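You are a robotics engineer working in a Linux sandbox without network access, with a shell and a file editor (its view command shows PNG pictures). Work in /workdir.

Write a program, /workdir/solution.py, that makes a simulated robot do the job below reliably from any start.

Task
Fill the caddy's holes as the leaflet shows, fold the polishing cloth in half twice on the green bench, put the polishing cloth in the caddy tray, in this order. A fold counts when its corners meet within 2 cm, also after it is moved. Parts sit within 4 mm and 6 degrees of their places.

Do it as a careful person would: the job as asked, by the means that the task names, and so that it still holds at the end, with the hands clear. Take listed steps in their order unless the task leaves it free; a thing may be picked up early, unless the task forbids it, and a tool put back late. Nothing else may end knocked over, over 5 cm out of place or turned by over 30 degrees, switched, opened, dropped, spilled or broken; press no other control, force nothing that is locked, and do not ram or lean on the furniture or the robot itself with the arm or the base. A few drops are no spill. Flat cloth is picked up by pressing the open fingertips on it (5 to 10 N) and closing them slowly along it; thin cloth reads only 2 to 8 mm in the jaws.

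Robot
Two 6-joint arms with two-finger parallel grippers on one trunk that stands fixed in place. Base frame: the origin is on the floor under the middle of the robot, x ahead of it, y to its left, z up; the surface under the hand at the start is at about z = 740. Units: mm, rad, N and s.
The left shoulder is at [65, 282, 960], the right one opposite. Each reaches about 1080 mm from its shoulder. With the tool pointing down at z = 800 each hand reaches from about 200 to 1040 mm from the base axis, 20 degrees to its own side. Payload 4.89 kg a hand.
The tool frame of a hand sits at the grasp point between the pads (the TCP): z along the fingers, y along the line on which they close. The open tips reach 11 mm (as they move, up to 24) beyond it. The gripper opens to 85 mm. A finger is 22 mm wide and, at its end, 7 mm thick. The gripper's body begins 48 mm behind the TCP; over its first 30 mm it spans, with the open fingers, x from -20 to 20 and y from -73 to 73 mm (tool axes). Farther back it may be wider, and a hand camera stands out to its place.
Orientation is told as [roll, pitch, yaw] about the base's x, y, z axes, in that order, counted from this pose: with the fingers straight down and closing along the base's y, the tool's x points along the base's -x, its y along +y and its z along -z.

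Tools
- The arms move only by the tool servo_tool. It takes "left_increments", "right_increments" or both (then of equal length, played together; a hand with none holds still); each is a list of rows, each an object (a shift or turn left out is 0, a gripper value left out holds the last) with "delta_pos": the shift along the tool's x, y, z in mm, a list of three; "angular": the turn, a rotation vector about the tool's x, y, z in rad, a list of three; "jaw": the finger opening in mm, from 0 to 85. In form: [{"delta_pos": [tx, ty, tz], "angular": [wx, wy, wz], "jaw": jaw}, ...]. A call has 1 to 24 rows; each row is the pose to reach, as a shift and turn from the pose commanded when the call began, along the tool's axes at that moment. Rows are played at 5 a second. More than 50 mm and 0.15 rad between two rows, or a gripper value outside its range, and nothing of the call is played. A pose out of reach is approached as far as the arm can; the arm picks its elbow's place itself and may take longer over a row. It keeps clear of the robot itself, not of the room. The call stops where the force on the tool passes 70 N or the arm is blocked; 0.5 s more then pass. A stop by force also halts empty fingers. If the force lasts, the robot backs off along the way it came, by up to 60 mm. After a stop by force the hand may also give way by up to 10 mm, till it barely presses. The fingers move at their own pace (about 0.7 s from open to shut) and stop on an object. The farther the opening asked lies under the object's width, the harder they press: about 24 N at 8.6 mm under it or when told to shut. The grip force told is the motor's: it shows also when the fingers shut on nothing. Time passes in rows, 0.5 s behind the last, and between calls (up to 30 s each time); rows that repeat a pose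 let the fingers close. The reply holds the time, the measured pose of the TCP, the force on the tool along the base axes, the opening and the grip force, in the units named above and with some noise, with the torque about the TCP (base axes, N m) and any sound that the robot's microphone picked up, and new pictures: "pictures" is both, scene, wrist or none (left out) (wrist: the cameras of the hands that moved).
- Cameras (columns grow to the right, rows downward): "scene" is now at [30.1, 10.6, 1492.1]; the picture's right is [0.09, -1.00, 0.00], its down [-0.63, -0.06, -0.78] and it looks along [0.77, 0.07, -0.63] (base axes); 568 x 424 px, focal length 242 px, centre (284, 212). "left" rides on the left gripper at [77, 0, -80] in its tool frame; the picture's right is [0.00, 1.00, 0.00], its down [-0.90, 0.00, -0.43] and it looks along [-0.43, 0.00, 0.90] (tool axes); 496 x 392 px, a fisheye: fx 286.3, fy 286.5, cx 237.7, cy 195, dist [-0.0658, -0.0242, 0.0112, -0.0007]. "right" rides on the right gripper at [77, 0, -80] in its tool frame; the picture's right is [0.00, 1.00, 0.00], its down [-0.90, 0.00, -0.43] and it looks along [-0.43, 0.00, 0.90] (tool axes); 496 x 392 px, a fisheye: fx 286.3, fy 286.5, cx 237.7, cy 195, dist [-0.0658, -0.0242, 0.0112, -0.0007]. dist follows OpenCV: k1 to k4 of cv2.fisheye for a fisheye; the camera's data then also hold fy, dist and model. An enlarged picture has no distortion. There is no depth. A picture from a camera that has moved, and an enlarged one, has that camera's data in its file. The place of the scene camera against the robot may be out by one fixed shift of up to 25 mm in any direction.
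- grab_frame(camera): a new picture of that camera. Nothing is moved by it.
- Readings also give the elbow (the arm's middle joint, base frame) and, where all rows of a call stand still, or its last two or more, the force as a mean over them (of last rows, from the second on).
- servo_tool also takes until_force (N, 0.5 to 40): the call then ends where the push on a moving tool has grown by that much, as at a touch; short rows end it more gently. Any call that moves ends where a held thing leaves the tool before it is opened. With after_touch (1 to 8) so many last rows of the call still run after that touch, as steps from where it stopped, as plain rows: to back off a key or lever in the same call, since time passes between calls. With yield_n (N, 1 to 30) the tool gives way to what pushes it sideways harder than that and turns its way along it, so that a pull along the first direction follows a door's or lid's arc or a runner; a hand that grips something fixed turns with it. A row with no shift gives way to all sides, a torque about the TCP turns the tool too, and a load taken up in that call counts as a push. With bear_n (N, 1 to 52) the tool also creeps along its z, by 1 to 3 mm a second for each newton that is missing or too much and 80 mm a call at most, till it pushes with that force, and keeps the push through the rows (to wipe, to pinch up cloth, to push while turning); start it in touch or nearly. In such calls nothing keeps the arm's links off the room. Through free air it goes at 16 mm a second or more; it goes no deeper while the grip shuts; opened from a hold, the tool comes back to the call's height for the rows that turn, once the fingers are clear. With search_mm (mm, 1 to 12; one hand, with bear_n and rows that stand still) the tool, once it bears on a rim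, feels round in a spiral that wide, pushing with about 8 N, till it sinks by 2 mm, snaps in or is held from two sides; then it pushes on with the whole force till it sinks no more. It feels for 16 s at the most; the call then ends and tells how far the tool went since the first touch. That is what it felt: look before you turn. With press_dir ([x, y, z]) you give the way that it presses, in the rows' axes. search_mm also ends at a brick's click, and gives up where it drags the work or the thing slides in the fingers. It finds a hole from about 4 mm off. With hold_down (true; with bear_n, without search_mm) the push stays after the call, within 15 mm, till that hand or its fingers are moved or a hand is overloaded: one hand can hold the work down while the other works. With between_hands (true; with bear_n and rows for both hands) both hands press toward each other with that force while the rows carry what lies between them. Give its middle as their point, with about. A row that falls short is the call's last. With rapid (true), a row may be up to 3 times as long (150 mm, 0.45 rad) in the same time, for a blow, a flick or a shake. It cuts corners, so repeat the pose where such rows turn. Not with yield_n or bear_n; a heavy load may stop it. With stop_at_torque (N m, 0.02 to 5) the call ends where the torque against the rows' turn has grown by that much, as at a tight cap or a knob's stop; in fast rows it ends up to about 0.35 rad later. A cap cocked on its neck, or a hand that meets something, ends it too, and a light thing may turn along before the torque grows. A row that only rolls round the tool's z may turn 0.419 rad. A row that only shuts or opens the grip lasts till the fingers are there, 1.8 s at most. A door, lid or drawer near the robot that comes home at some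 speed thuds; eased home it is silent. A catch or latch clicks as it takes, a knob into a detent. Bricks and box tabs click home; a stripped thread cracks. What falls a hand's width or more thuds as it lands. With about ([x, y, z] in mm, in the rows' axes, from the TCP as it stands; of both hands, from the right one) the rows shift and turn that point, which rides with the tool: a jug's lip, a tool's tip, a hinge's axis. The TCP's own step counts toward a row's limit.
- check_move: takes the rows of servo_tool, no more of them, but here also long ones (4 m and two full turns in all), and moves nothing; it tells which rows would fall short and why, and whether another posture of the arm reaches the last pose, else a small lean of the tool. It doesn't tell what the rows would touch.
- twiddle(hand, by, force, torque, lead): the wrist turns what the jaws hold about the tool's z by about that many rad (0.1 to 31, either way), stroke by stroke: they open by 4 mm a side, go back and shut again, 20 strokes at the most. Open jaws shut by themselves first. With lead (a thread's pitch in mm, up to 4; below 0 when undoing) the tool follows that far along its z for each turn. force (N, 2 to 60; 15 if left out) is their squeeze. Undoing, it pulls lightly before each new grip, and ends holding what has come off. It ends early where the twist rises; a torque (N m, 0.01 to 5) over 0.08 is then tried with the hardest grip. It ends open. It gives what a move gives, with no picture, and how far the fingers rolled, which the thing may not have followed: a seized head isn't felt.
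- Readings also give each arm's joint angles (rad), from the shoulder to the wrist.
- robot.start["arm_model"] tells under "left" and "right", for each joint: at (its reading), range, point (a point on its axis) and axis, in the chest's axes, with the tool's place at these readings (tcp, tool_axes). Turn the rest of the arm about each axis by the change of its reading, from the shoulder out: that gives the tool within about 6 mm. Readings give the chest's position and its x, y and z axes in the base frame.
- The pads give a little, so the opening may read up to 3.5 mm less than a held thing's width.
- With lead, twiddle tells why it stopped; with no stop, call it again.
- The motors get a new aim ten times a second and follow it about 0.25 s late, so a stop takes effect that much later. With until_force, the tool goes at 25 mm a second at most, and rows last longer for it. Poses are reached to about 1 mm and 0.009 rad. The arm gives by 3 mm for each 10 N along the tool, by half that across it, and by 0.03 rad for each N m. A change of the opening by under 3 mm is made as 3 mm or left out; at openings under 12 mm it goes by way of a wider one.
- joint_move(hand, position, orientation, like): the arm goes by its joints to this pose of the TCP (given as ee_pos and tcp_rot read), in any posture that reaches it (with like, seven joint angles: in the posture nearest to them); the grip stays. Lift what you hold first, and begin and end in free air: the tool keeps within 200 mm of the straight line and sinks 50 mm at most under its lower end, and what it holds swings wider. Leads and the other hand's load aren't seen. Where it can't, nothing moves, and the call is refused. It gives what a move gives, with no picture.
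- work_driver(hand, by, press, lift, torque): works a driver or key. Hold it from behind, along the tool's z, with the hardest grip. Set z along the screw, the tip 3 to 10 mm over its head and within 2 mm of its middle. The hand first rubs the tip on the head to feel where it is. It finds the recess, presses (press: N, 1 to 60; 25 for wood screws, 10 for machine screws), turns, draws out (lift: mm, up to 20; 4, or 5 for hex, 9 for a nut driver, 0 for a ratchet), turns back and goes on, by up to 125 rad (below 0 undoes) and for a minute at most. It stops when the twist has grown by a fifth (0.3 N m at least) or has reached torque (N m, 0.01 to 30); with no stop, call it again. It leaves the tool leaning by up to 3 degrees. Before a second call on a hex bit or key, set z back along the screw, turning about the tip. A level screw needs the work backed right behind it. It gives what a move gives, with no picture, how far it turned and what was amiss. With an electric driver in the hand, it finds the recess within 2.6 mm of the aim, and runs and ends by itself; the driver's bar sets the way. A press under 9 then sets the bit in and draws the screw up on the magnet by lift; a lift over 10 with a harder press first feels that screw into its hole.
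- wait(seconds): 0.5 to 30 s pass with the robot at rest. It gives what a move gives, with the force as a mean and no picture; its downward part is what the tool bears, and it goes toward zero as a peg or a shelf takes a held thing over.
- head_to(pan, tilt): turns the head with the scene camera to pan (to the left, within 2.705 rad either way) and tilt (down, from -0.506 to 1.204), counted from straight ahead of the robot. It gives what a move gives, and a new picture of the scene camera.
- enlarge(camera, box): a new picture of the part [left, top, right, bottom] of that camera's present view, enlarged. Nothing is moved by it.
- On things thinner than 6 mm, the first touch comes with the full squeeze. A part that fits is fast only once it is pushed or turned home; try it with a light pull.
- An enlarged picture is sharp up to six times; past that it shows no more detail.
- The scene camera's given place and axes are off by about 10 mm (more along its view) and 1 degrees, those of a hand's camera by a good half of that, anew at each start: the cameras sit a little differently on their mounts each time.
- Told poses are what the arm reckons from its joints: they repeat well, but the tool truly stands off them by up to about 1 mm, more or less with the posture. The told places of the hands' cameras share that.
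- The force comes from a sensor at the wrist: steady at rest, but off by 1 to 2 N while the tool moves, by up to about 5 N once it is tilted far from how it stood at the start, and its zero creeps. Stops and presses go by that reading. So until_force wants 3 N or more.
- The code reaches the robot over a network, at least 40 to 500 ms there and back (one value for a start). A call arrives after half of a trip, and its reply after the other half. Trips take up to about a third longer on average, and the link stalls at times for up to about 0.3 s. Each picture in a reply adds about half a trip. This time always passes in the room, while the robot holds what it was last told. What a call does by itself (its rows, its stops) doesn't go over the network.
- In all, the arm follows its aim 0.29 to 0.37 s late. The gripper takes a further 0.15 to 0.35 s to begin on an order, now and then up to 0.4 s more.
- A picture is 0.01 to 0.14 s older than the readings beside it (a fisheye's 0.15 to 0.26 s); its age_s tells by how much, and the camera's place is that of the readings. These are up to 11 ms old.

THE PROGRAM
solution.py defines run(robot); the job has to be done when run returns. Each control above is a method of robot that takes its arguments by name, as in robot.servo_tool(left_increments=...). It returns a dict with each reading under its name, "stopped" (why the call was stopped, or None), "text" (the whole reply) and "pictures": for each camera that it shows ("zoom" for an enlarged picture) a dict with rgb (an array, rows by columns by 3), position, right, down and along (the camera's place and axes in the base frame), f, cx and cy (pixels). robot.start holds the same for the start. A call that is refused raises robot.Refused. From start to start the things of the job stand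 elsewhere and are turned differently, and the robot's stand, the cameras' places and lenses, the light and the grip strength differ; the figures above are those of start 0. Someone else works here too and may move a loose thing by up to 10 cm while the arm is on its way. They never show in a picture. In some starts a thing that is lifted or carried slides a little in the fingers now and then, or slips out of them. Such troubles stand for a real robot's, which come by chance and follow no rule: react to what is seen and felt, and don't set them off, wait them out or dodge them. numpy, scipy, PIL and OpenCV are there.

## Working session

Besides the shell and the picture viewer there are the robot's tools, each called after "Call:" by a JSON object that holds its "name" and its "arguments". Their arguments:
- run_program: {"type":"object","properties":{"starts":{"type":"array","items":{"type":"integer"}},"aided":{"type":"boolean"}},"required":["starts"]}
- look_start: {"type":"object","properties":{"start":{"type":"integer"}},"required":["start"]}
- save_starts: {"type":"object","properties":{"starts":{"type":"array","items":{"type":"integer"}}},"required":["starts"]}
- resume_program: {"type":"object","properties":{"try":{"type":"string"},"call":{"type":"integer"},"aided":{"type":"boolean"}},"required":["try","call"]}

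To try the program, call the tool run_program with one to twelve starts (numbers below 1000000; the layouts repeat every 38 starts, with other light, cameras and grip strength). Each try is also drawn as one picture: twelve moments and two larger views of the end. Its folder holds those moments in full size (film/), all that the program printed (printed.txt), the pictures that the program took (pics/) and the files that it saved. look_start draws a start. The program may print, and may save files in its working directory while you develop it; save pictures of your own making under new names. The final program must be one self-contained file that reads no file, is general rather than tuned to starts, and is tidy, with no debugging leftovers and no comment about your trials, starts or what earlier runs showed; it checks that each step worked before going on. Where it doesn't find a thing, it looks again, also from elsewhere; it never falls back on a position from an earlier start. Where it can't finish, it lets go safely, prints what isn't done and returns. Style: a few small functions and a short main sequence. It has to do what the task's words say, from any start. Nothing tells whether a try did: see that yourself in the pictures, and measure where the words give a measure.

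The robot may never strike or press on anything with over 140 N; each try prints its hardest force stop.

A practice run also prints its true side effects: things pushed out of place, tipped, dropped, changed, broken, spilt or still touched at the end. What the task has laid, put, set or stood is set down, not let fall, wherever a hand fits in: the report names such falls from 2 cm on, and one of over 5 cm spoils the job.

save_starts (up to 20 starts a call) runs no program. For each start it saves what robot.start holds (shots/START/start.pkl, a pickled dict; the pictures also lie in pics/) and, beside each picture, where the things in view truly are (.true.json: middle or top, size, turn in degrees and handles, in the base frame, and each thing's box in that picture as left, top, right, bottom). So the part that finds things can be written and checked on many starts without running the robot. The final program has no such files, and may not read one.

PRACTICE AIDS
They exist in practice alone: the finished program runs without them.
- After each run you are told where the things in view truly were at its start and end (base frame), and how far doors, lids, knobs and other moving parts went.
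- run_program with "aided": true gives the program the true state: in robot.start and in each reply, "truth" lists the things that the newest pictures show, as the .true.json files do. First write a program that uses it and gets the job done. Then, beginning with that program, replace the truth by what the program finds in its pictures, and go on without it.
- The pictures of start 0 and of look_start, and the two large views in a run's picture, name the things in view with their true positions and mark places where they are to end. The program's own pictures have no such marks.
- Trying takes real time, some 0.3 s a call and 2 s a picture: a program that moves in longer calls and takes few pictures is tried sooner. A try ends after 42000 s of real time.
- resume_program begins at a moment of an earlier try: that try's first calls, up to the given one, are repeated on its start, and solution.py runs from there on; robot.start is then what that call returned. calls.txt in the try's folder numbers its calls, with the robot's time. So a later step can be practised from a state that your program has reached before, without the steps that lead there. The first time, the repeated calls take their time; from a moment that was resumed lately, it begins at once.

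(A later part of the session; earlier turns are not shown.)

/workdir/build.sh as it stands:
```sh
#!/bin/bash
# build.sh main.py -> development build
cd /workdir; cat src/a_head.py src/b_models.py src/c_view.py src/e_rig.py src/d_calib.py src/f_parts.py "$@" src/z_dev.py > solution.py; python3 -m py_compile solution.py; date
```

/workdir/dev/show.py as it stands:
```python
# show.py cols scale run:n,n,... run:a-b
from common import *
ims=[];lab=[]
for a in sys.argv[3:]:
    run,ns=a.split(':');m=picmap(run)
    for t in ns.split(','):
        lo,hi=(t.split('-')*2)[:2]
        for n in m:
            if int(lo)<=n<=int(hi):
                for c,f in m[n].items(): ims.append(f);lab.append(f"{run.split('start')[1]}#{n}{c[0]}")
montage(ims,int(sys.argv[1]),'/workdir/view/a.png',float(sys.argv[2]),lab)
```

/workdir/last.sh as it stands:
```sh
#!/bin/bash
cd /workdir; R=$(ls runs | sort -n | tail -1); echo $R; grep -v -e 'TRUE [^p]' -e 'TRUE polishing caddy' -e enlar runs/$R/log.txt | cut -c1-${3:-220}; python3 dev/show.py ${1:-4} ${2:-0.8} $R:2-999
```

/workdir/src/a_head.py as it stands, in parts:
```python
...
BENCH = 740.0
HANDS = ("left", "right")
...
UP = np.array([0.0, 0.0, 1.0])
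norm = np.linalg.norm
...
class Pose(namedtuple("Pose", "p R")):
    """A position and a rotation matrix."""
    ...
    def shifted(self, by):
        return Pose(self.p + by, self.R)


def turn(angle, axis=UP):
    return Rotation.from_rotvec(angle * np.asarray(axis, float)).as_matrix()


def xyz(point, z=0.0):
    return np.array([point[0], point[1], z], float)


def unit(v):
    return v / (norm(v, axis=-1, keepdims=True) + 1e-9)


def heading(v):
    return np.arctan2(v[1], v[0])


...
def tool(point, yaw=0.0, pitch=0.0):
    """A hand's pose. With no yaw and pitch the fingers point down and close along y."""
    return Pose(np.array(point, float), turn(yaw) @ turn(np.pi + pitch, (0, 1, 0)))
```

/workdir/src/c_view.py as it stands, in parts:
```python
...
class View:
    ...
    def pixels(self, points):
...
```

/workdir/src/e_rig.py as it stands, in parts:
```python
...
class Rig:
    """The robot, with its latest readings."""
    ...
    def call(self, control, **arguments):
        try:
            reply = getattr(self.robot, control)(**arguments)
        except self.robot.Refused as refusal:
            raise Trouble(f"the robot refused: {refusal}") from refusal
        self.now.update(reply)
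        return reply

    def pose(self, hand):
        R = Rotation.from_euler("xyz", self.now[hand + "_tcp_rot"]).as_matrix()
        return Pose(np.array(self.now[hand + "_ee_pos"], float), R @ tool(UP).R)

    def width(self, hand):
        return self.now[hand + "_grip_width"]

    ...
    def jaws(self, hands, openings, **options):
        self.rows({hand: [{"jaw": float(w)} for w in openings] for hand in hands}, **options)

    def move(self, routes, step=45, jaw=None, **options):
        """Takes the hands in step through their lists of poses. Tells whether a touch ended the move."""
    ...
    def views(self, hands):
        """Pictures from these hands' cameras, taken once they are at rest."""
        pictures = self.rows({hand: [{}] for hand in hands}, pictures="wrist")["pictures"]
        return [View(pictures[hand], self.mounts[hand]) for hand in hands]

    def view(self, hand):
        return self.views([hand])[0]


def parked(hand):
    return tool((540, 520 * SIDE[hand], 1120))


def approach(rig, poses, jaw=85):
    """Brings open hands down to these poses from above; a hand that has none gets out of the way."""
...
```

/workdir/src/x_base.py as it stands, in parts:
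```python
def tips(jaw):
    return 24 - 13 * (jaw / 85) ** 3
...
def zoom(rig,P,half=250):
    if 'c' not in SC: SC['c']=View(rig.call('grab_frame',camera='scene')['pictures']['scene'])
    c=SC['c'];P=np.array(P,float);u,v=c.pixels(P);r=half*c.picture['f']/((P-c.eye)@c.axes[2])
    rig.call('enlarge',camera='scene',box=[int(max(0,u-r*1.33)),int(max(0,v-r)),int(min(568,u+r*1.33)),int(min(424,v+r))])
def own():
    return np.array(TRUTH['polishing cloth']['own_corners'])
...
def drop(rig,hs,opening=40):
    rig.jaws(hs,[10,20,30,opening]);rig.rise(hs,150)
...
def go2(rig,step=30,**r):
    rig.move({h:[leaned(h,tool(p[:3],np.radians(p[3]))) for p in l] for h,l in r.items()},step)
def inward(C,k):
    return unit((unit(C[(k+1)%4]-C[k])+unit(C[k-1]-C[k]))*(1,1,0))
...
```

```bash
cd /workdir && ./last.sh 4 0.7 150 | grep -e TRIAL -e OK -e bear -e TRUE
```

```text
      TRUE polishing cloth [[799, 416, 752], [610, 205, 741], [807, 0, 753], [662, 215, 747]] 0.57 759.0
== TRIAL 70 7 4
  #5 servo t=342.9/10 L3 [630.7 205.1 756.7] [0 0 1] F[-1.3 -1.3 7.8] w71.0 g3 {'bear_n': 7}
      TRUE polishing cloth [[799, 416, 752], [611, 205, 741], [807, 0, 753], [662, 215, 747]] 0.57 759.0
  #6 servo t=347.0/23 L8 [631.0 204.6 763.4] [0 0 1] F[0.1 -1.9 7.8] w41.6 g2 {'bear_n': 7, 'pictures': 'wrist'}
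      TRUE polishing cloth [[800, 416, 752], [630, 206, 763], [804, 0, 752], [666, 220, 751]] 0.56 763.0
  #7 servo t=350.5/35 L6 [631.1 205.0 765.2] [0 0 1] F[-0.1 -1.3 6.1] w19.5 g0 {'bear_n': 7, 'pictures': 'wrist'}
      TRUE polishing cloth [[803, 416, 752], [640, 204, 765], [791, 1, 752], [665, 226, 762]] 0.55 765.0
  #8 servo t=355.4/54 L6 [630.4 205.4 765.0] [ 0 -1  1] F[-0.2 -1.2 6.2] w1.6 g32 {'bear_n': 7, 'pictures': 'wrist'}
      TRUE polishing cloth [[805, 417, 752], [634, 205, 759], [779, 2, 752], [666, 232, 765]] 0.55 769.0
      TRUE polishing cloth [[806, 417, 752], [634, 206, 791], [778, 3, 753], [678, 231, 782]] 0.54 800.0
OK True
      TRUE polishing cloth [[806, 417, 752], [635, 205, 759], [777, 3, 753], [664, 234, 760]] 0.55 769.0
      TRUE polishing cloth [[806, 417, 752], [621, 210, 741], [778, 3, 753], [660, 232, 754]] 0.56 758.0
      TRUE polishing cloth [[806, 417, 752], [609, 214, 743], [778, 3, 753], [659, 233, 752]] 0.57 758.0
== TRIAL 45 10 4
      TRUE polishing cloth [[806, 417, 752], [609, 215, 744], [778, 3, 753], [659, 233, 751]] 0.57 758.0
  #16 servo t=367.3/88 L3 [639.8 212.5 762.8] [ 0  0 -3] F[-2.5 0.0 12.1] w46.1 g2 {'bear_n': 10}
      TRUE polishing cloth [[806, 417, 752], [609, 217, 745], [778, 3, 753], [659, 234, 750]] 0.57 758.0
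  #17 servo t=370.4/98 L5 [640.3 212.4 765.1] [ 0  0 -3] F[-0.5 0.1 8.6] w25.6 g2 {'bear_n': 10, 'pictures': 'wrist'}
      TRUE polishing cloth [[807, 417, 752], [618, 206, 753], [776, 2, 752], [659, 233, 751]] 0.56 762.0
  #18 servo t=372.7/109 L4 [640.3 212.5 765.5] [ 0 -1 -3] F[0.1 0.2 8.1] w12.8 g3 {'bear_n': 10, 'pictures': 'wrist'}
      TRUE polishing cloth [[803, 417, 751], [619, 209, 752], [767, 3, 752], [658, 231, 752]] 0.55 761.0
  #19 servo t=379.9/150 L4 [640.5 212.8 765.4] [ 0  0 -3] F[-0.7 0.2 10.9] w3.2 g6 {'bear_n': 10, 'pictures': 'wrist'}
      TRUE polishing cloth [[793, 417, 751], [619, 215, 748], [762, 3, 752], [653, 227, 751]] 0.54 760.0
      TRUE polishing cloth [[784, 418, 751], [618, 214, 778], [761, 4, 752], [646, 229, 759]] 0.54 790.0
OK True
      TRUE polishing cloth [[785, 418, 752], [618, 214, 748], [761, 3, 752], [644, 229, 741]] 0.55 760.0
      TRUE polishing cloth [[789, 418, 752], [606, 205, 743], [761, 4, 752], [642, 240, 742]] 0.56 757.0
      TRUE polishing cloth [[789, 418, 752], [603, 207, 743], [761, 4, 752], [641, 237, 746]] 0.56 757.0
== TRIAL 60 7 4
      TRUE polishing cloth [[789, 418, 752], [601, 211, 743], [761, 4, 752], [640, 237, 743]] 0.56 757.0
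  #27 servo t=393.4/200 L3 [641.2 205.7 760.2] [ 0  0 -2] F[-2.3 0.0 9.2] w60.5 g2 {'bear_n': 7}
      TRUE polishing cloth [[789, 418, 752], [600, 211, 743], [761, 4, 752], [640, 237, 741]] 0.56 757.0
  #28 servo t=395.9/216 L7 [642.5 205.7 764.4] [ 0  0 -2] F[-0.2 -0.2 8.2] w35.2 g2 {'bear_n': 7, 'pictures': 'wrist'}
      TRUE polishing cloth [[784, 418, 751], [611, 199, 746], [759, 3, 752], [641, 225, 741]] 0.55 759.0
  #29 servo t=398.8/230 L5 [642.2 205.9 765.6] [ 1  0 -2] F[0.5 -0.8 6.1] w16.3 g1 {'bear_n': 7, 'pictures': 'wrist'}
      TRUE polishing cloth [[772, 417, 751], [614, 198, 743], [744, 4, 751], [641, 216, 741]] 0.52 759.0
  #30 servo t=405.9/260 L5 [642.0 205.8 765.6] [ 0  0 -2] F[0.4 -0.4 8.3] w6.4 g4 {'bear_n': 7, 'pictures': 'wrist'}
      TRUE polishing cloth [[765, 415, 751], [615, 202, 752], [742, 4, 750], [640, 211, 741]] 0.51 763.0
      TRUE polishing cloth [[759, 415, 751], [618, 189, 767], [756, 1, 751], [639, 222, 774]] 0.53 786.0
OK True
      TRUE polishing cloth [[760, 415, 752], [619, 190, 743], [757, 1, 752], [635, 217, 749]] 0.54 761.0
      TRUE polishing cloth [[760, 415, 752], [599, 188, 747], [762, 0, 752], [632, 221, 753]] 0.56 760.0
== TRIAL 40 7 4
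      TRUE polishing cloth [[761, 415, 752], [599, 190, 740], [762, 0, 752], [633, 220, 755]] 0.56 758.0
  #38 servo t=421.2/306 L3 [629.1 188.9 763.8] [ 0  0 93] F[-1.5 0.4 10.2] w41.3 g2 {'bear_n': 7}
      TRUE polishing cloth [[761, 415, 752], [599, 190, 740], [762, 0, 752], [634, 219, 756]] 0.56 758.0
  #39 servo t=424.5/322 L5 [629.2 189.0 765.4] [-1  0 93] F[0.2 -0.9 6.5] w23.0 g1 {'bear_n': 7, 'pictures': 'wrist'}
      TRUE polishing cloth [[762, 415, 752], [608, 190, 740], [765, 0, 752], [635, 217, 757]] 0.55 760.0
  #40 servo t=426.6/334 L4 [629.5 189.2 765.8] [-1  0 93] F[1.0 -1.6 6.7] w11.2 g1 {'bear_n': 7, 'pictures': 'wrist'}
      TRUE polishing cloth [[762, 415, 752], [615, 191, 740], [763, 0, 752], [636, 220, 756]] 0.55 761.0
  #41 servo t=433.7/373 L4 [629.5 189.0 765.6] [-1  0 93] F[0.8 -0.6 6.7] w3.2 g11 {'bear_n': 7, 'pictures': 'wrist'}
      TRUE polishing cloth [[757, 415, 751], [618, 191, 740], [758, -1, 752], [637, 219, 759]] 0.53 765.0
      TRUE polishing cloth [[749, 414, 751], [621, 192, 765], [751, -2, 752], [638, 220, 787]] 0.5 797.0
OK True
      TRUE polishing cloth [[750, 414, 752], [618, 192, 740], [750, -2, 752], [638, 219, 757]] 0.52 765.0
      TRUE polishing cloth [[749, 414, 752], [599, 194, 741], [749, -2, 752], [630, 214, 752]] 0.53 761.0
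      TRUE polishing cloth [[750, 414, 752], [583, 190, 741], [750, -2, 752], [618, 217, 756]] 0.55 758.0
```

View /workdir/view/a.png

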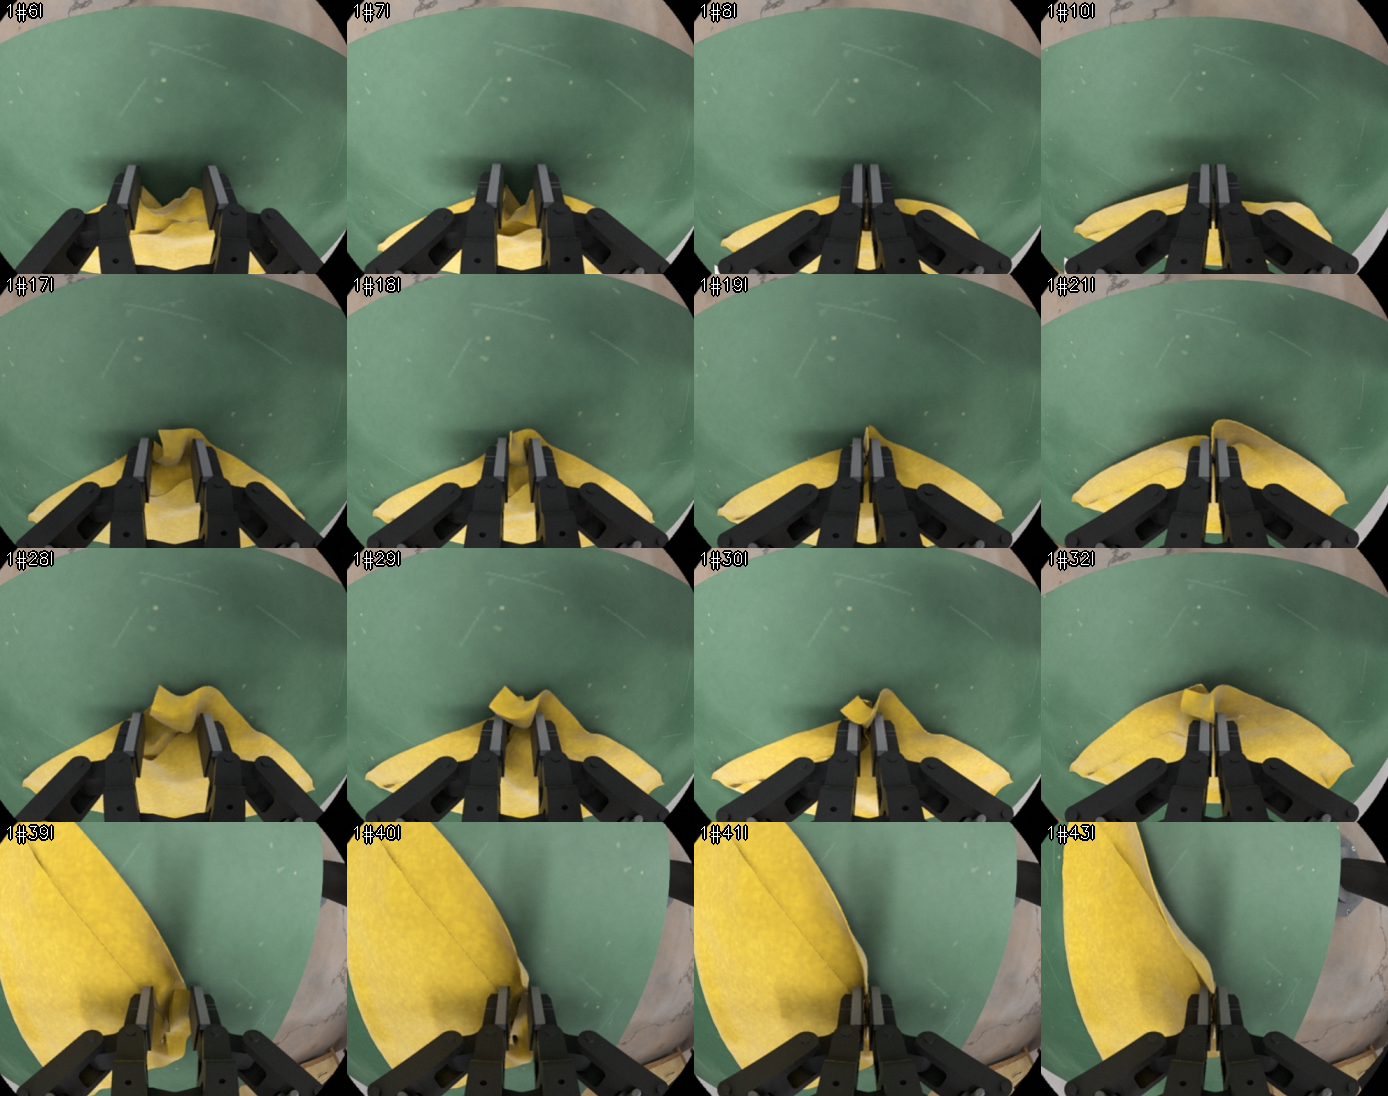

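```bash
cd /workdir && cat >> src/x_base.py <<'E'
def xpinch(rig,spots,opening=50,bear=7,step=5):
    poses={h:tool(xyz(s[0],BENCH+tips(opening)+4),*s[1:]) for h,s in spots.items()}
    approach(rig,{h:p.shifted(50*UP) for h,p in poses.items()},opening)
    rig.move({h:[p] for h,p in poses.items()},15)
    rig.jaws(poses,[opening]*2,bear_n=bear)
    rig.jaws(poses,list(np.arange(opening-step,2.9,-step))+[0,0],bear_n=bear)
E
cat > src/x1.py <<'E'
def run(robot):
    rig=Rig(robot);rig.call('wait',seconds=0.5)
    C=own()
    d=inward(C,1);e=unit(unit(C[1]-C[2])+unit(C[0]-C[2]))
    xpinch(rig,{'left':(C[1]+22*d,heading(d)),'right':(C[2]+22*e,heading(e))},56)
    rig.views(HANDS)
    go2(rig,left=[(620,250,900,-20),(600,322,1100,-90)],right=[(760,50,900,90),(600,78,1100,90)])
    zoom(rig,[600,200,950],220)
    for k in range(4):
        go2(rig,left=[(600,326+4*k,1100,-90)]*3,right=[(600,74-4*k,1100,90)]*3)
    zoom(rig,[600,200,950],220)
    go2(rig,left=[(560,328,1050,-90),(620,328,1020,-100),(820,328,800,-135),(860,328,767,-135)],right=[(560,72,1050,90),(620,72,1020,100),(820,72,800,135),(860,72,767,135)],step=25)
    zoom(rig,[720,200,760],220)
    drop(rig,HANDS)
    zoom(rig,[720,200,760],220)
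    rig.move({'left':[tool((650,200,1100))],'right':[parked('right')]},jaw=85)
    rig.view('left')
E
./build.sh src/x_base.py src/x1.py
```

```text
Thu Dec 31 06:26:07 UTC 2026
```

Call:
{"name": "resume_program", "arguments": {"try": "010_start1", "call": 132, "aided": true}}

```text
start 1: the program ran to its end; ended at 371 s after 21 calls; force stops 0; side effects: none; picture: runs/013_start1/film.png
truly, at the start (base frame, mm): polishing caddy middle [732.0, -385.0, 754.0], turned -54.0 degrees; shellac bottle middle [827.0, -121.0, 798.0], turned 151.0 degrees; oil dropper middle [768.0, 4.0, 791.0], turned 133.0 degrees; beeswax jar middle [903.0, 161.0, 767.0], turned -93.0 degrees; cork block middle [791.0, 176.0, 762.0], turned 156.0 degrees; polishing cloth middle [660.0, 210.0, 758.0], its own corners [[662.0, 303.0, 741.0], [723.0, 209.0, 743.0], [606.0, 122.0, 741.0], [660.0, 145.0, 785.0]], 19% lying open; green bench top [878.0, -20.0, 740.0], turned -90.0 degrees; caddy tray top [700.0, -408.0, 746.0], turned -54.0 degrees
truly, at the end (base frame, mm): polishing caddy middle [733.0, -385.0, 754.0], turned -54.0 degrees; shellac bottle middle [775.0, -258.0, 804.0], turned 142.0 degrees; oil dropper middle [803.0, -296.0, 797.0], turned 78.0 degrees; beeswax jar middle [834.0, -341.0, 773.0], turned -133.0 degrees; cork block middle [869.0, -389.0, 768.0], turned 125.0 degrees; polishing cloth middle [755.0, 208.0, 742.0], its own corners [[799.0, 416.0, 752.0], [608.0, 207.0, 741.0], [807.0, -1.0, 752.0], [662.0, 216.0, 748.0]], 57% lying open; green bench top [878.0, -20.0, 740.0], turned -90.0 degrees; caddy tray top [701.0, -408.0, 746.0], turned -54.0 degrees
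real 49
```

```bash
cd /workdir && ./last.sh 4 0.7 170
```

```text
013_start1
      TRUE polishing cloth [[799, 416, 752], [610, 205, 741], [807, 0, 753], [662, 215, 747]] 0.57 759.0
  #1 wait t=334.3/1 {'seconds': 0.5}
  #2 servo t=338.1/4 L15 [632.8 204.6 814.2] [0 0 1] F[-0.4 0.3 0.0] w56.0 g0 R15 [798.6 19.9 814.4] [  0   0 113] F[0.5 0.7 -0.7] w55.7 g0 
  #3 servo t=339.8/7 L4 [631.9 205.1 764.7] [0 0 1] F[-0.2 -0.1 0.4] w56.0 g0 R4 [798.6 20.6 764.3] [  0   0 112] F[0.2 0.3 0.2] w55.7 g0 
  #4 servo t=341.0/11 L2 [631.7 205.3 760.7] [0 0 1] F[-0.4 -0.1 3.6] w56.3 g0 R2 [798.5 20.6 760.1] [  0   0 112] F[0.9 -0.1 3.0] w56.0 g0 {'bear_n': 7}
  #5 servo t=343.1/20 L12 [632.0 205.3 763.8] [0 0 1] F[-0.4 -0.3 1.6] w39.7 g0 R12 [798.5 20.6 762.6] [  0   0 112] F[0.2 -0.1 1.5] w39.0 g0 {'bear_n': 7} stopped in row
      TRUE polishing cloth [[799, 416, 752], [615, 205, 755], [805, -1, 750], [662, 216, 750]] 0.56 759.0
  #6 servo t=344.2/25 L1 [632.0 205.3 763.9] [0 0 1] F[-0.2 -0.3 0.9] w39.7 g0 R1 [798.4 20.6 762.6] [  0   0 112] F[0.0 0.0 0.2] w42.2 g0 {'pictures': 'wrist'}
      TRUE polishing cloth [[799, 416, 752], [616, 205, 756], [805, -1, 752], [662, 216, 750]] 0.56 759.0
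  #7 servo t=348.0/31 L14 [600.7 321.5 1099.9] [  0   0 -90] F[-0.4 -0.6 -0.3] w39.7 g0 R14 [600.7 78.3 1099.7] [ 0  0 90] F[0.3 0.3 0.9] w41.9 g0 
      TRUE polishing cloth [[799, 416, 752], [608, 207, 741], [807, -1, 752], [662, 216, 748]] 0.57 759.0
  #8 grab_ t=None/31 {'camera': 'scene'} taken
  #10 servo t=350.0/33 L3 [600.0 325.8 1099.8] [  0   0 -90] F[-0.5 -0.6 -0.2] w39.7 g0 R3 [599.6 74.2 1099.9] [ 0  0 90] F[1.1 0.3 0.1] w41.9 g0 
  #11 servo t=351.4/34 L3 [600.1 330.0 1099.9] [  0   0 -90] F[-0.2 -1.0 0.0] w39.7 g0 R3 [600.6 69.7 1099.8] [ 0  0 90] F[-0.5 0.6 -0.3] w41.9 g0 
  #12 servo t=352.9/35 L3 [599.8 333.8 1099.6] [  0   0 -90] F[0.0 -0.7 0.0] w39.7 g0 R3 [599.3 66.6 1100.7] [ 0  0 90] F[0.3 0.1 -0.3] w42.2 g0 
  #13 servo t=354.3/36 L3 [599.8 338.0 1100.7] [  0   0 -90] F[-0.6 -0.7 -0.4] w39.7 g0 R3 [600.5 61.5 1099.4] [ 0  0 90] F[0.0 0.5 0.2] w41.9 g0 
  #15 servo t=359.7/40 L21 [860.5 329.6 766.2] [   0    0 -135] F[-1.0 -0.6 -0.2] w39.7 g0 R21 [859.8 70.5 766.6] [ -6   3 135] F[0.0 -0.1 -0.4] w41.9 g0 
  #17 servo t=362.4/42 L4 [860.5 329.6 766.4] [   0    0 -135] F[-0.8 -0.3 0.2] w40.0 g0 R4 [859.8 70.5 766.7] [ -6   3 135] F[0.2 -0.1 0.3] w40.0 g0 
  #18 servo t=364.4/44 L6 [860.4 329.6 916.7] [   0    0 -135] F[-0.7 -0.6 -0.5] w40.0 g0 R6 [858.7 69.9 904.8] [ -7   3 135] F[-0.4 -0.3 0.7] w40.0 g0  right hand out of
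  #20 servo t=369.4/48 L18 [650.7 201.3 1101.3] [0 0 0] F[-0.2 0.1 0.0] w84.8 g0 R18 [539.4 -519.5 1120.6] [0 0 0] F[0.6 0.5 0.4] w85.1 g0 
  #21 servo t=370.5/49 L1 [650.8 201.6 1101.0] [0 0 0] F[-0.2 -0.3 -0.4] w84.8 g0 {'pictures': 'wrist'}
```

View /workdir/view/a.png

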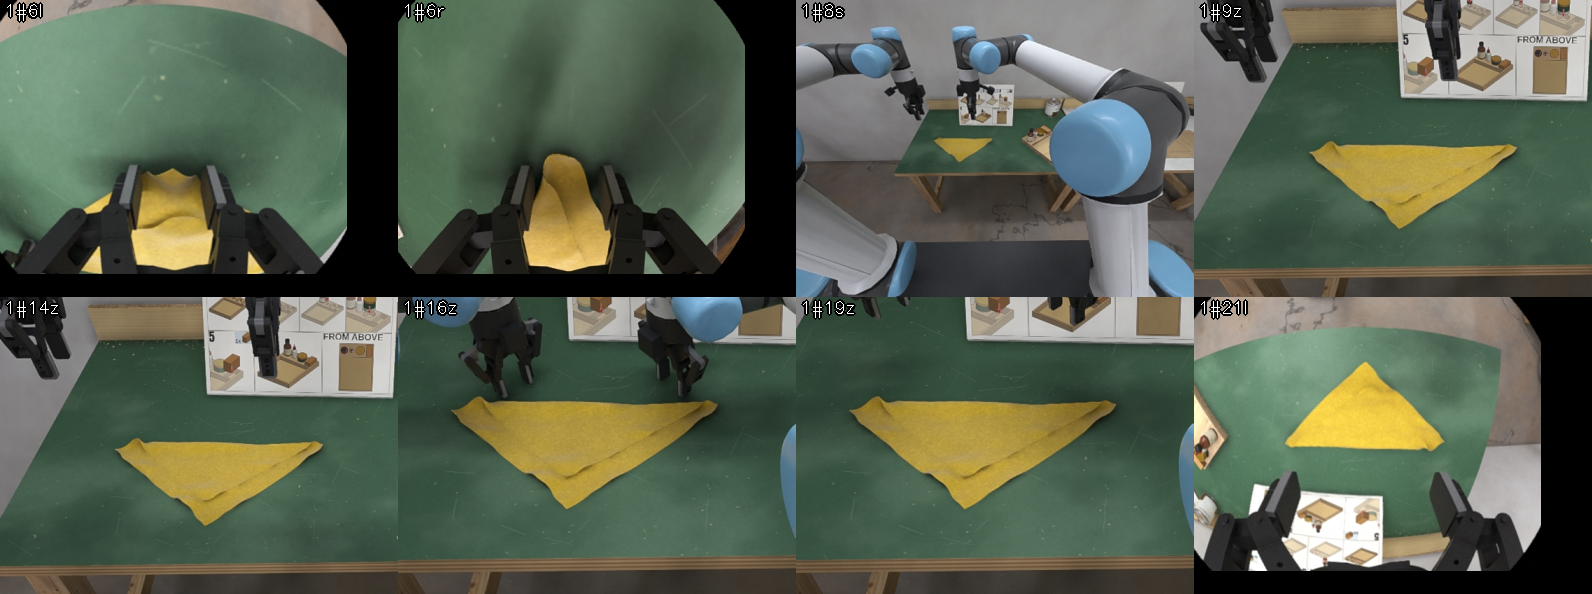

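```bash
cd /workdir && grep '#5 ' runs/013_start1/log.txt | cut -c150-
```

```text
n': 7} stopped in row 3 (right hand): the held thing left the tool; the commanded pose is now the measured one
```

```bash
cd /workdir && cat >> src/x_base.py <<'E'
def xpinch(rig,spots,opening=50,bear=7,step=5):
    poses={h:tool(xyz(s[0],BENCH+tips(opening)+2),*s[1:]) for h,s in spots.items()}
    approach(rig,{h:p.shifted(50*UP) for h,p in poses.items()},opening)
    rig.move({h:[p] for h,p in poses.items()},15)
    for _ in range(5):
        w=max(rig.width(h) for h in poses)
        rows=[{}]*5+[{'jaw':float(j)} for j in list(np.arange(w-step,2.9,-step))+[0,0]]
        if not rig.rows({h:rows for h in poses},bear_n=bear)['stopped']: break
E
./build.sh src/x_base.py src/x1.py
```

```text
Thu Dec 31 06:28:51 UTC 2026
```

Call:
{"name": "resume_program", "arguments": {"try": "010_start1", "call": 132, "aided": true}}

```text
start 1: the program ran to its end; ended at 383 s after 21 calls; force stops 0; side effects: none; picture: runs/014_start1/film.png
truly, at the start (base frame, mm): polishing caddy middle [732.0, -385.0, 754.0], turned -54.0 degrees; shellac bottle middle [827.0, -121.0, 798.0], turned 151.0 degrees; oil dropper middle [768.0, 4.0, 791.0], turned 133.0 degrees; beeswax jar middle [903.0, 161.0, 767.0], turned -93.0 degrees; cork block middle [791.0, 176.0, 762.0], turned 156.0 degrees; polishing cloth middle [660.0, 210.0, 758.0], its own corners [[662.0, 303.0, 741.0], [723.0, 209.0, 743.0], [606.0, 122.0, 741.0], [660.0, 145.0, 785.0]], 19% lying open; green bench top [878.0, -20.0, 740.0], turned -90.0 degrees; caddy tray top [700.0, -408.0, 746.0], turned -54.0 degrees
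truly, at the end (base frame, mm): polishing caddy middle [733.0, -385.0, 754.0], turned -54.0 degrees; shellac bottle middle [775.0, -258.0, 804.0], turned 142.0 degrees; oil dropper middle [803.0, -296.0, 797.0], turned 78.0 degrees; beeswax jar middle [834.0, -341.0, 773.0], turned -133.0 degrees; cork block middle [869.0, -389.0, 768.0], turned 125.0 degrees; polishing cloth middle [777.0, 210.0, 749.0], its own corners [[648.0, 337.0, 741.0], [865.0, 328.0, 758.0], [865.0, 71.0, 756.0], [685.0, 148.0, 741.0]], 51% lying open; green bench top [878.0, -20.0, 740.0], turned -90.0 degrees; caddy tray top [701.0, -408.0, 746.0], turned -54.0 degrees
real 208
```

```bash
cd /workdir && ./last.sh 4 0.7 190
```

```text
014_start1
      TRUE polishing cloth [[799, 416, 752], [610, 205, 741], [807, 0, 753], [662, 215, 747]] 0.57 759.0
  #1 wait t=334.3/1 {'seconds': 0.5}
  #2 servo t=338.1/3 L15 [632.5 204.7 811.9] [0 0 1] F[0.0 0.2 0.0] w56.0 g0 R15 [798.6 20.5 812.2] [  0   0 113] F[0.3 0.3 -0.6] w55.7 g0 
  #3 servo t=339.8/6 L4 [631.8 205.5 762.9] [0 0 1] F[-0.4 -0.1 0.2] w56.0 g0 R4 [798.7 19.7 762.2] [  0   0 113] F[0.1 -0.1 0.5] w55.7 g0 
  #4 servo t=342.4/19 L17 [632.2 205.1 763.1] [ 0 -1  1] F[-0.2 -0.3 2.1] w44.8 g0 R17 [798.9 20.0 762.2] [  0   0 113] F[0.7 0.7 1.5] w44.2 g0 {'bear_n': 7} stopped in row 7 (right hand): t
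      TRUE polishing cloth [[799, 416, 752], [610, 206, 745], [805, -1, 752], [662, 216, 748]] 0.57 759.0
  #5 servo t=354.3/81 L15 [632.5 204.6 765.4] [-1 -1  1] F[-1.0 -1.6 6.8] w7.7 g28 R15 [798.9 20.4 764.2] [  0   0 113] F[-1.8 -0.5 7.1] w1.9 g32 {'bear_n': 7}
      TRUE polishing cloth [[781, 415, 751], [632, 208, 761], [803, 8, 758], [660, 214, 753]] 0.5 761.0
  #6 servo t=355.4/89 L1 [632.5 204.6 765.4] [-1 -1  1] F[-1.1 -1.2 6.5] w7.7 g28 R1 [798.9 20.4 764.2] [  0   0 113] F[-2.0 -0.8 7.3] w1.9 g32 {'pictures': 'wrist'}
  #7 servo t=359.2/112 L14 [599.5 320.0 1097.5] [  0   0 -90] F[-0.5 -1.1 -0.6] w1.9 g10 R14 [600.2 77.6 1096.8] [ 0  0 90] F[0.2 0.4 -0.2] w1.9 g32 
      TRUE polishing cloth [[611, 325, 816], [600, 314, 1092], [600, 65, 1091], [612, 187, 870]] 0.16 1092.0
  #8 grab_ t=None/113 {'camera': 'scene'} taken
      TRUE polishing cloth [[613, 318, 816], [600, 314, 1092], [600, 65, 1091], [609, 180, 870]] 0.15 1092.0
      TRUE polishing cloth [[635, 318, 817], [600, 314, 1092], [600, 65, 1091], [608, 183, 870]] 0.15 1092.0
  #10 servo t=361.1/123 L3 [600.1 326.0 1099.8] [  0   0 -90] F[-0.7 -2.6 -0.7] w1.9 g10 R3 [600.2 74.1 1100.2] [ 0  0 90] F[0.6 1.9 -0.6] w1.9 g32 
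      TRUE polishing cloth [[619, 324, 821], [600, 320, 1095], [600, 62, 1094], [615, 189, 876]] 0.14 1095.0
  #11 servo t=362.6/132 L3 [600.1 329.2 1099.6] [  0   0 -90] F[-0.6 -4.2 -0.1] w1.9 g9 R3 [600.4 70.9 1100.2] [ 0  0 90] F[-0.4 4.4 -0.6] w1.9 g32 
      TRUE polishing cloth [[616, 328, 823], [600, 324, 1095], [600, 59, 1094], [619, 185, 876]] 0.13 1095.0
  #12 servo t=364.1/140 L3 [599.8 333.0 1100.5] [  0   0 -90] F[-0.2 -8.6 0.1] w1.9 g9 R3 [599.2 67.5 1100.3] [ 0  0 90] F[0.1 7.8 -0.6] w1.9 g32 
      TRUE polishing cloth [[612, 325, 825], [600, 329, 1095], [599, 55, 1094], [617, 182, 881]] 0.14 1095.0
  #13 servo t=365.5/148 L3 [600.0 336.8 1099.6] [  0   0 -90] F[-0.2 -11.2 0.2] w1.9 g9 R3 [599.3 62.8 1099.6] [ 0  0 90] F[0.4 9.9 -0.5] w1.9 g32 
      TRUE polishing cloth [[617, 313, 816], [600, 334, 1091], [599, 50, 1093], [615, 171, 879]] 0.13 1093.0
      TRUE polishing cloth [[623, 309, 817], [600, 334, 1091], [599, 50, 1093], [617, 170, 879]] 0.13 1093.0
  #15 servo t=371.0/180 L21 [860.1 331.0 767.3] [   0    0 -135] F[-1.2 -9.4 2.5] w2.9 g12 R21 [859.1 68.5 767.3] [ -6   2 135] F[0.7 8.9 1.8] w1.9 g31 
      TRUE polishing cloth [[654, 336, 741], [858, 329, 758], [869, 59, 762], [681, 149, 741]] 0.49 770.0
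      TRUE polishing cloth [[654, 336, 741], [858, 329, 758], [869, 59, 761], [681, 149, 741]] 0.49 770.0
  #17 servo t=374.9/197 L4 [860.7 328.9 767.7] [   0    0 -135] F[-0.2 0.0 -0.1] w40.0 g0 R4 [859.5 69.8 767.4] [ -6   2 135] F[0.1 0.0 -0.3] w40.0 g0 
      TRUE polishing cloth [[648, 337, 741], [864, 308, 764], [863, 73, 762], [685, 148, 741]] 0.5 771.0
  #18 servo t=376.9/203 L6 [859.9 332.4 916.8] [  -1    0 -135] F[-0.7 -0.5 -1.0] w40.0 g0 R6 [859.0 65.8 904.3] [ -6   3 135] F[0.6 -1.3 0.2] w40.0 g0  right hand out of reach, approached a
      TRUE polishing cloth [[648, 337, 741], [865, 328, 758], [865, 71, 756], [685, 148, 741]] 0.51 771.0
  #20 servo t=381.8/207 L18 [650.0 200.3 1099.9] [0 0 0] F[0.0 -0.6 -0.2] w85.1 g0 R18 [537.7 -519.1 1121.5] [0 0 0] F[0.2 -0.3 0.2] w85.1 g0 
  #21 servo t=382.9/208 L1 [649.9 200.3 1100.2] [0 0 0] F[-0.2 -0.3 -0.8] w85.1 g0 {'pictures': 'wrist'}
```

View /workdir/view/a.png

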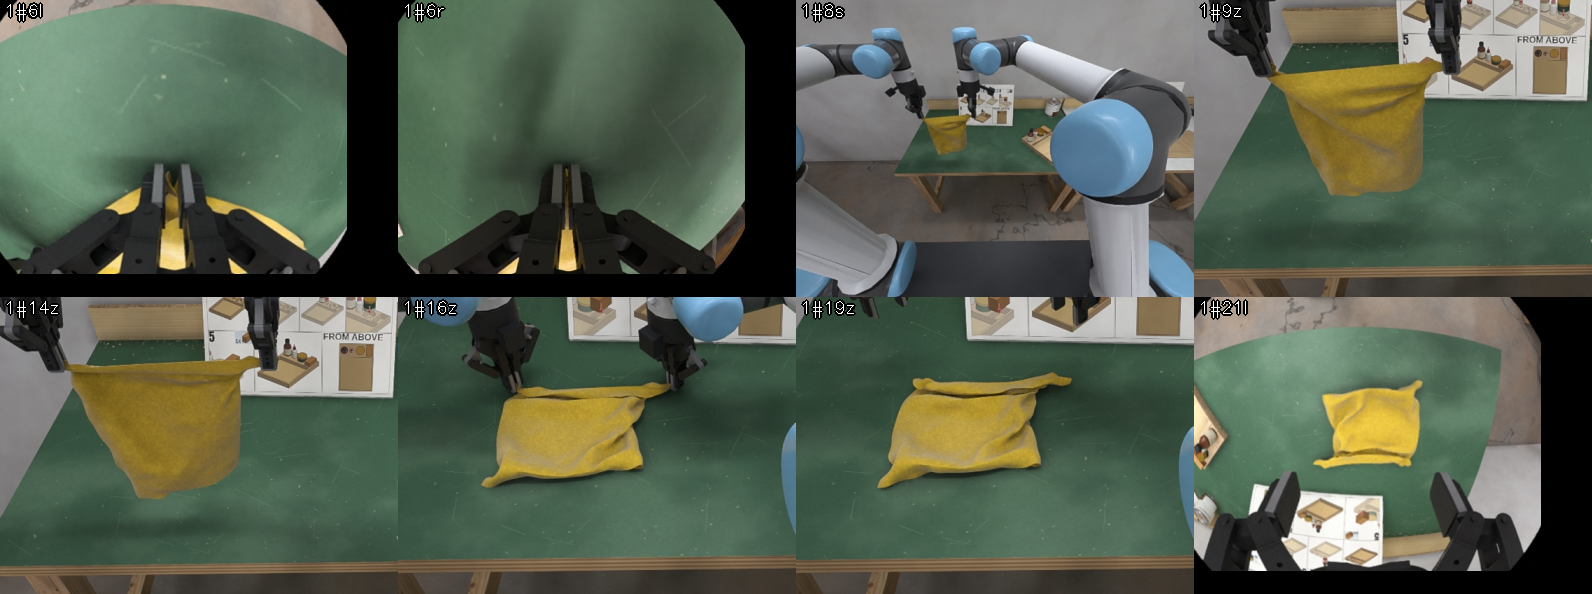

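```bash
cd /workdir && cat > src/x1.py <<'E'
def hz(rig,h,P,half):
    c=rig.view(h);P=np.array(P,float);u,v=c.pixels(P);r=half*c.picture['f']/norm(P-c.eye)
    rig.call('enlarge',camera=h,box=[int(max(0,u-r*1.27)),int(max(0,v-r)),int(min(496,u+r*1.27)),int(min(392,v+r))])
def out(p,yaw,tilt):
    return Pose(np.array(p,float),turn(-np.radians(tilt),(0,1,0))@tool(p,np.radians(yaw)).R)
def run(robot):
    rig=Rig(robot);rig.call('wait',seconds=0.5)
    zoom(rig,[600,200,950],160)
    zoom(rig,own()[0],60)
    rig.move({'left':[out((700,322,1100),-135,30),out((750,322,1100),-135,60)],'right':[out((700,78,1100),135,30),out((750,78,1100),135,60)]})
    zoom(rig,[750,200,950],180)
    rows={}
    for h in HANDS:
        b=rig.pose(h);rows[h]=[{'delta_pos':(np.array([0,0,z])@b.R).tolist()} for z in (90,90,0,0,90,90,0,0,0,0)]
    rig.rows(rows,rapid=True)
    zoom(rig,[750,200,950],180)
    for h in HANDS:
        b=rig.pose(h);rows[h]=[{'delta_pos':(np.array([z,0,0])@b.R).tolist()} for z in (-120,-120,0,0,-120,-120,0,0,0,0,0,0,0,0)]
    rig.rows(rows,rapid=True)
    zoom(rig,[750,200,950],180)
    rig.call('wait',seconds=1)
    zoom(rig,[750,200,950],180)
E
./build.sh src/x_base.py src/x1.py
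```

```text
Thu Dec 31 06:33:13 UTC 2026
```

Call:
{"name": "resume_program", "arguments": {"try": "014_start1", "call": 139, "aided": true}}

```text
start 1: the program ran to its end; ended at 375 s after 12 calls; force stops 0; side effects: pk cloth is still touched; picture: runs/015_start1/film.png
truly, at the start (base frame, mm): polishing caddy middle [732.0, -385.0, 754.0], turned -54.0 degrees; shellac bottle middle [827.0, -121.0, 798.0], turned 151.0 degrees; oil dropper middle [768.0, 4.0, 791.0], turned 133.0 degrees; beeswax jar middle [903.0, 161.0, 767.0], turned -93.0 degrees; cork block middle [791.0, 176.0, 762.0], turned 156.0 degrees; polishing cloth middle [660.0, 210.0, 758.0], its own corners [[662.0, 303.0, 741.0], [723.0, 209.0, 743.0], [606.0, 122.0, 741.0], [660.0, 145.0, 785.0]], 19% lying open; green bench top [878.0, -20.0, 740.0], turned -90.0 degrees; caddy tray top [700.0, -408.0, 746.0], turned -54.0 degrees
truly, at the end (base frame, mm): polishing caddy middle [733.0, -385.0, 754.0], turned -54.0 degrees; shellac bottle middle [775.0, -258.0, 804.0], turned 142.0 degrees; oil dropper middle [803.0, -296.0, 797.0], turned 78.0 degrees; beeswax jar middle [834.0, -341.0, 773.0], turned -133.0 degrees; cork block middle [869.0, -389.0, 768.0], turned 125.0 degrees; polishing cloth middle [780.0, 206.0, 983.0], its own corners [[793.0, 325.0, 836.0], [752.0, 317.0, 1094.0], [760.0, 69.0, 1104.0], [782.0, 173.0, 881.0]], 14% lying open; green bench top [878.0, -20.0, 740.0], turned -90.0 degrees; leaflet middle [1075.0, 47.0, 873.0], turned -93.0 degrees
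real 93
```

```bash
cd /workdir && ./last.sh 3 0.9 190
```

```text
015_start1
      TRUE polishing cloth [[611, 325, 816], [600, 314, 1092], [600, 65, 1091], [612, 187, 870]] 0.16 1092.0
  #1 wait t=360.4/6 {'seconds': 0.5}
      TRUE polishing cloth [[628, 320, 816], [600, 314, 1092], [600, 65, 1091], [609, 183, 870]] 0.15 1092.0
  #2 grab_ t=None/8 {'camera': 'scene'} taken
      TRUE polishing cloth [[630, 320, 816], [600, 314, 1092], [600, 65, 1091], [611, 184, 870]] 0.15 1092.0
      TRUE polishing cloth [[628, 319, 816], [600, 314, 1092], [600, 65, 1091], [610, 182, 870]] 0.15 1092.0
      TRUE polishing cloth [[630, 319, 816], [600, 314, 1092], [600, 65, 1091], [609, 183, 870]] 0.15 1092.0
  #5 servo t=365.8/37 L19 [750.0 321.3 1100.5] [  51   38 -117] F[-0.6 -2.0 0.5] w1.9 g10 R19 [750.0 78.5 1099.4] [-51  38 116] F[-0.4 1.6 1.7] w1.9 g32 
      TRUE polishing cloth [[795, 328, 838], [752, 317, 1094], [760, 69, 1104], [792, 182, 885]] 0.15 1104.0
      TRUE polishing cloth [[791, 328, 837], [752, 317, 1094], [760, 69, 1104], [788, 182, 885]] 0.15 1104.0
  #7 servo t=368.9/58 L10 [750.1 321.4 1100.5] [  51   38 -117] F[-0.4 -2.0 0.8] w1.9 g10 R10 [749.9 78.1 1099.2] [-51  38 116] F[-0.4 1.9 1.3] w1.9 g32 {'rapid': True}
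      TRUE polishing cloth [[788, 328, 837], [752, 317, 1094], [760, 69, 1104], [787, 180, 884]] 0.15 1104.0
      TRUE polishing cloth [[777, 328, 837], [752, 317, 1094], [760, 69, 1104], [786, 179, 884]] 0.15 1104.0
  #9 servo t=372.9/81 L14 [750.3 321.4 1100.1] [  51   38 -117] F[-0.5 -1.7 1.1] w1.9 g9 R14 [749.8 78.3 1099.2] [-51  38 116] F[-1.0 1.2 1.3] w1.9 g31 {'rapid': True}
      TRUE polishing cloth [[719, 325, 843], [752, 317, 1094], [760, 69, 1104], [760, 172, 883]] 0.17 1104.0
      TRUE polishing cloth [[756, 325, 837], [752, 317, 1094], [760, 69, 1104], [782, 178, 882]] 0.15 1104.0
  #11 wait t=374.8/92 {'seconds': 1}
      TRUE polishing cloth [[792, 324, 836], [752, 317, 1094], [760, 69, 1104], [784, 172, 881]] 0.14 1104.0
      TRUE polishing cloth [[801, 323, 837], [752, 317, 1094], [760, 69, 1104], [786, 173, 881]] 0.14 1104.0
```

View /workdir/view/a.png

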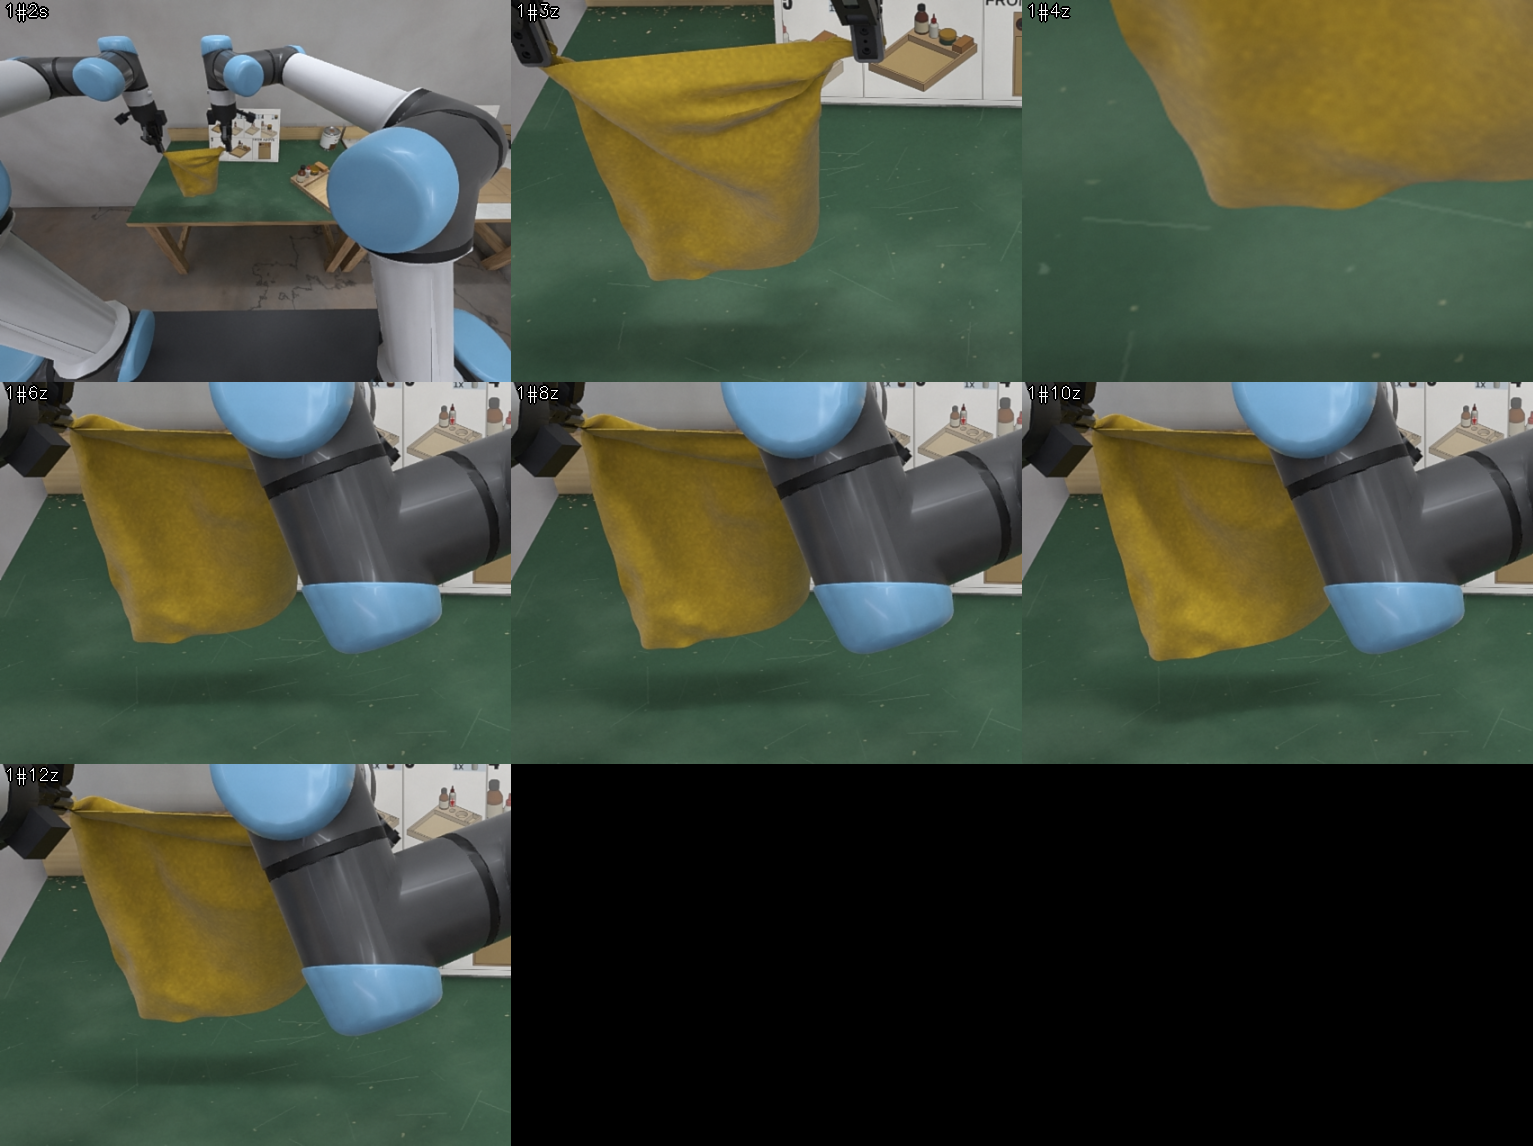

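```bash
cd /workdir && cat >> src/x_base.py <<'E'
def hz(rig,h,P,half):
    c=rig.view(h);P=np.array(P,float);u,v=c.pixels(P);r=half*c.picture['f']/norm(P-c.eye)
    rig.call('enlarge',camera=h,box=[int(max(0,u-r*1.27)),int(max(0,v-r)),int(min(496,u+r*1.27)),int(min(392,v+r))])
def out(p,yaw,tilt):
    return Pose(np.array(p,float),turn(-np.radians(tilt),(0,1,0))@tool(p,np.radians(yaw)).R)
E
cat > src/x1.py <<'E'
def run(robot):
    rig=Rig(robot);rig.call('wait',seconds=0.5)
    go2(rig,left=[(650,322,1200,-90)],right=[(650,78,1200,90)])
    rig.jaws(['right'],[30,60,60])
    rig.move({'right':[parked('right')],'left':[tool((650,150,1230),-np.pi/2)]})
    for yaw in (-135,-45,45,135):
        go2(rig,left=[(650,150,1230,yaw)]*3)
        zoom(rig,[650,150,1020],190)
        zoom(rig,own()[2],70)
        zoom(rig,own()[0],70)
E
./build.sh src/x_base.py src/x1.py
```

```text
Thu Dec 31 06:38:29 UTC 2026
```

Call:
{"name": "resume_program", "arguments": {"try": "014_start1", "call": 139, "aided": true}}

```text
start 1: the program ran to its end; ended at 385 s after 21 calls; force stops 0; side effects: pk cloth is still touched; picture: runs/016_start1/film.png
truly, at the start (base frame, mm): polishing caddy middle [732.0, -385.0, 754.0], turned -54.0 degrees; shellac bottle middle [827.0, -121.0, 798.0], turned 151.0 degrees; oil dropper middle [768.0, 4.0, 791.0], turned 133.0 degrees; beeswax jar middle [903.0, 161.0, 767.0], turned -93.0 degrees; cork block middle [791.0, 176.0, 762.0], turned 156.0 degrees; polishing cloth middle [660.0, 210.0, 758.0], its own corners [[662.0, 303.0, 741.0], [723.0, 209.0, 743.0], [606.0, 122.0, 741.0], [660.0, 145.0, 785.0]], 19% lying open; green bench top [878.0, -20.0, 740.0], turned -90.0 degrees; caddy tray top [700.0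, -408.0, 746.0], turned -54.0 degrees
truly, at the end (base frame, mm): polishing caddy middle [733.0, -385.0, 754.0], turned -54.0 degrees; shellac bottle middle [775.0, -258.0, 804.0], turned 142.0 degrees; oil dropper middle [803.0, -296.0, 797.0], turned 78.0 degrees; beeswax jar middle [834.0, -341.0, 773.0], turned -133.0 degrees; cork block middle [869.0, -389.0, 768.0], turned 125.0 degrees; polishing cloth middle [636.0, 166.0, 1015.0], its own corners [[676.0, 154.0, 954.0], [643.0, 157.0, 1225.0], [638.0, 104.0, 943.0], [616.0, 205.0, 830.0]], 16% lying open; green bench top [878.0, -20.0, 740.0], turned -90.0 degrees; caddy tray top [701.0, -408.0, 746.0], turned -54.0 degrees
real 104
```

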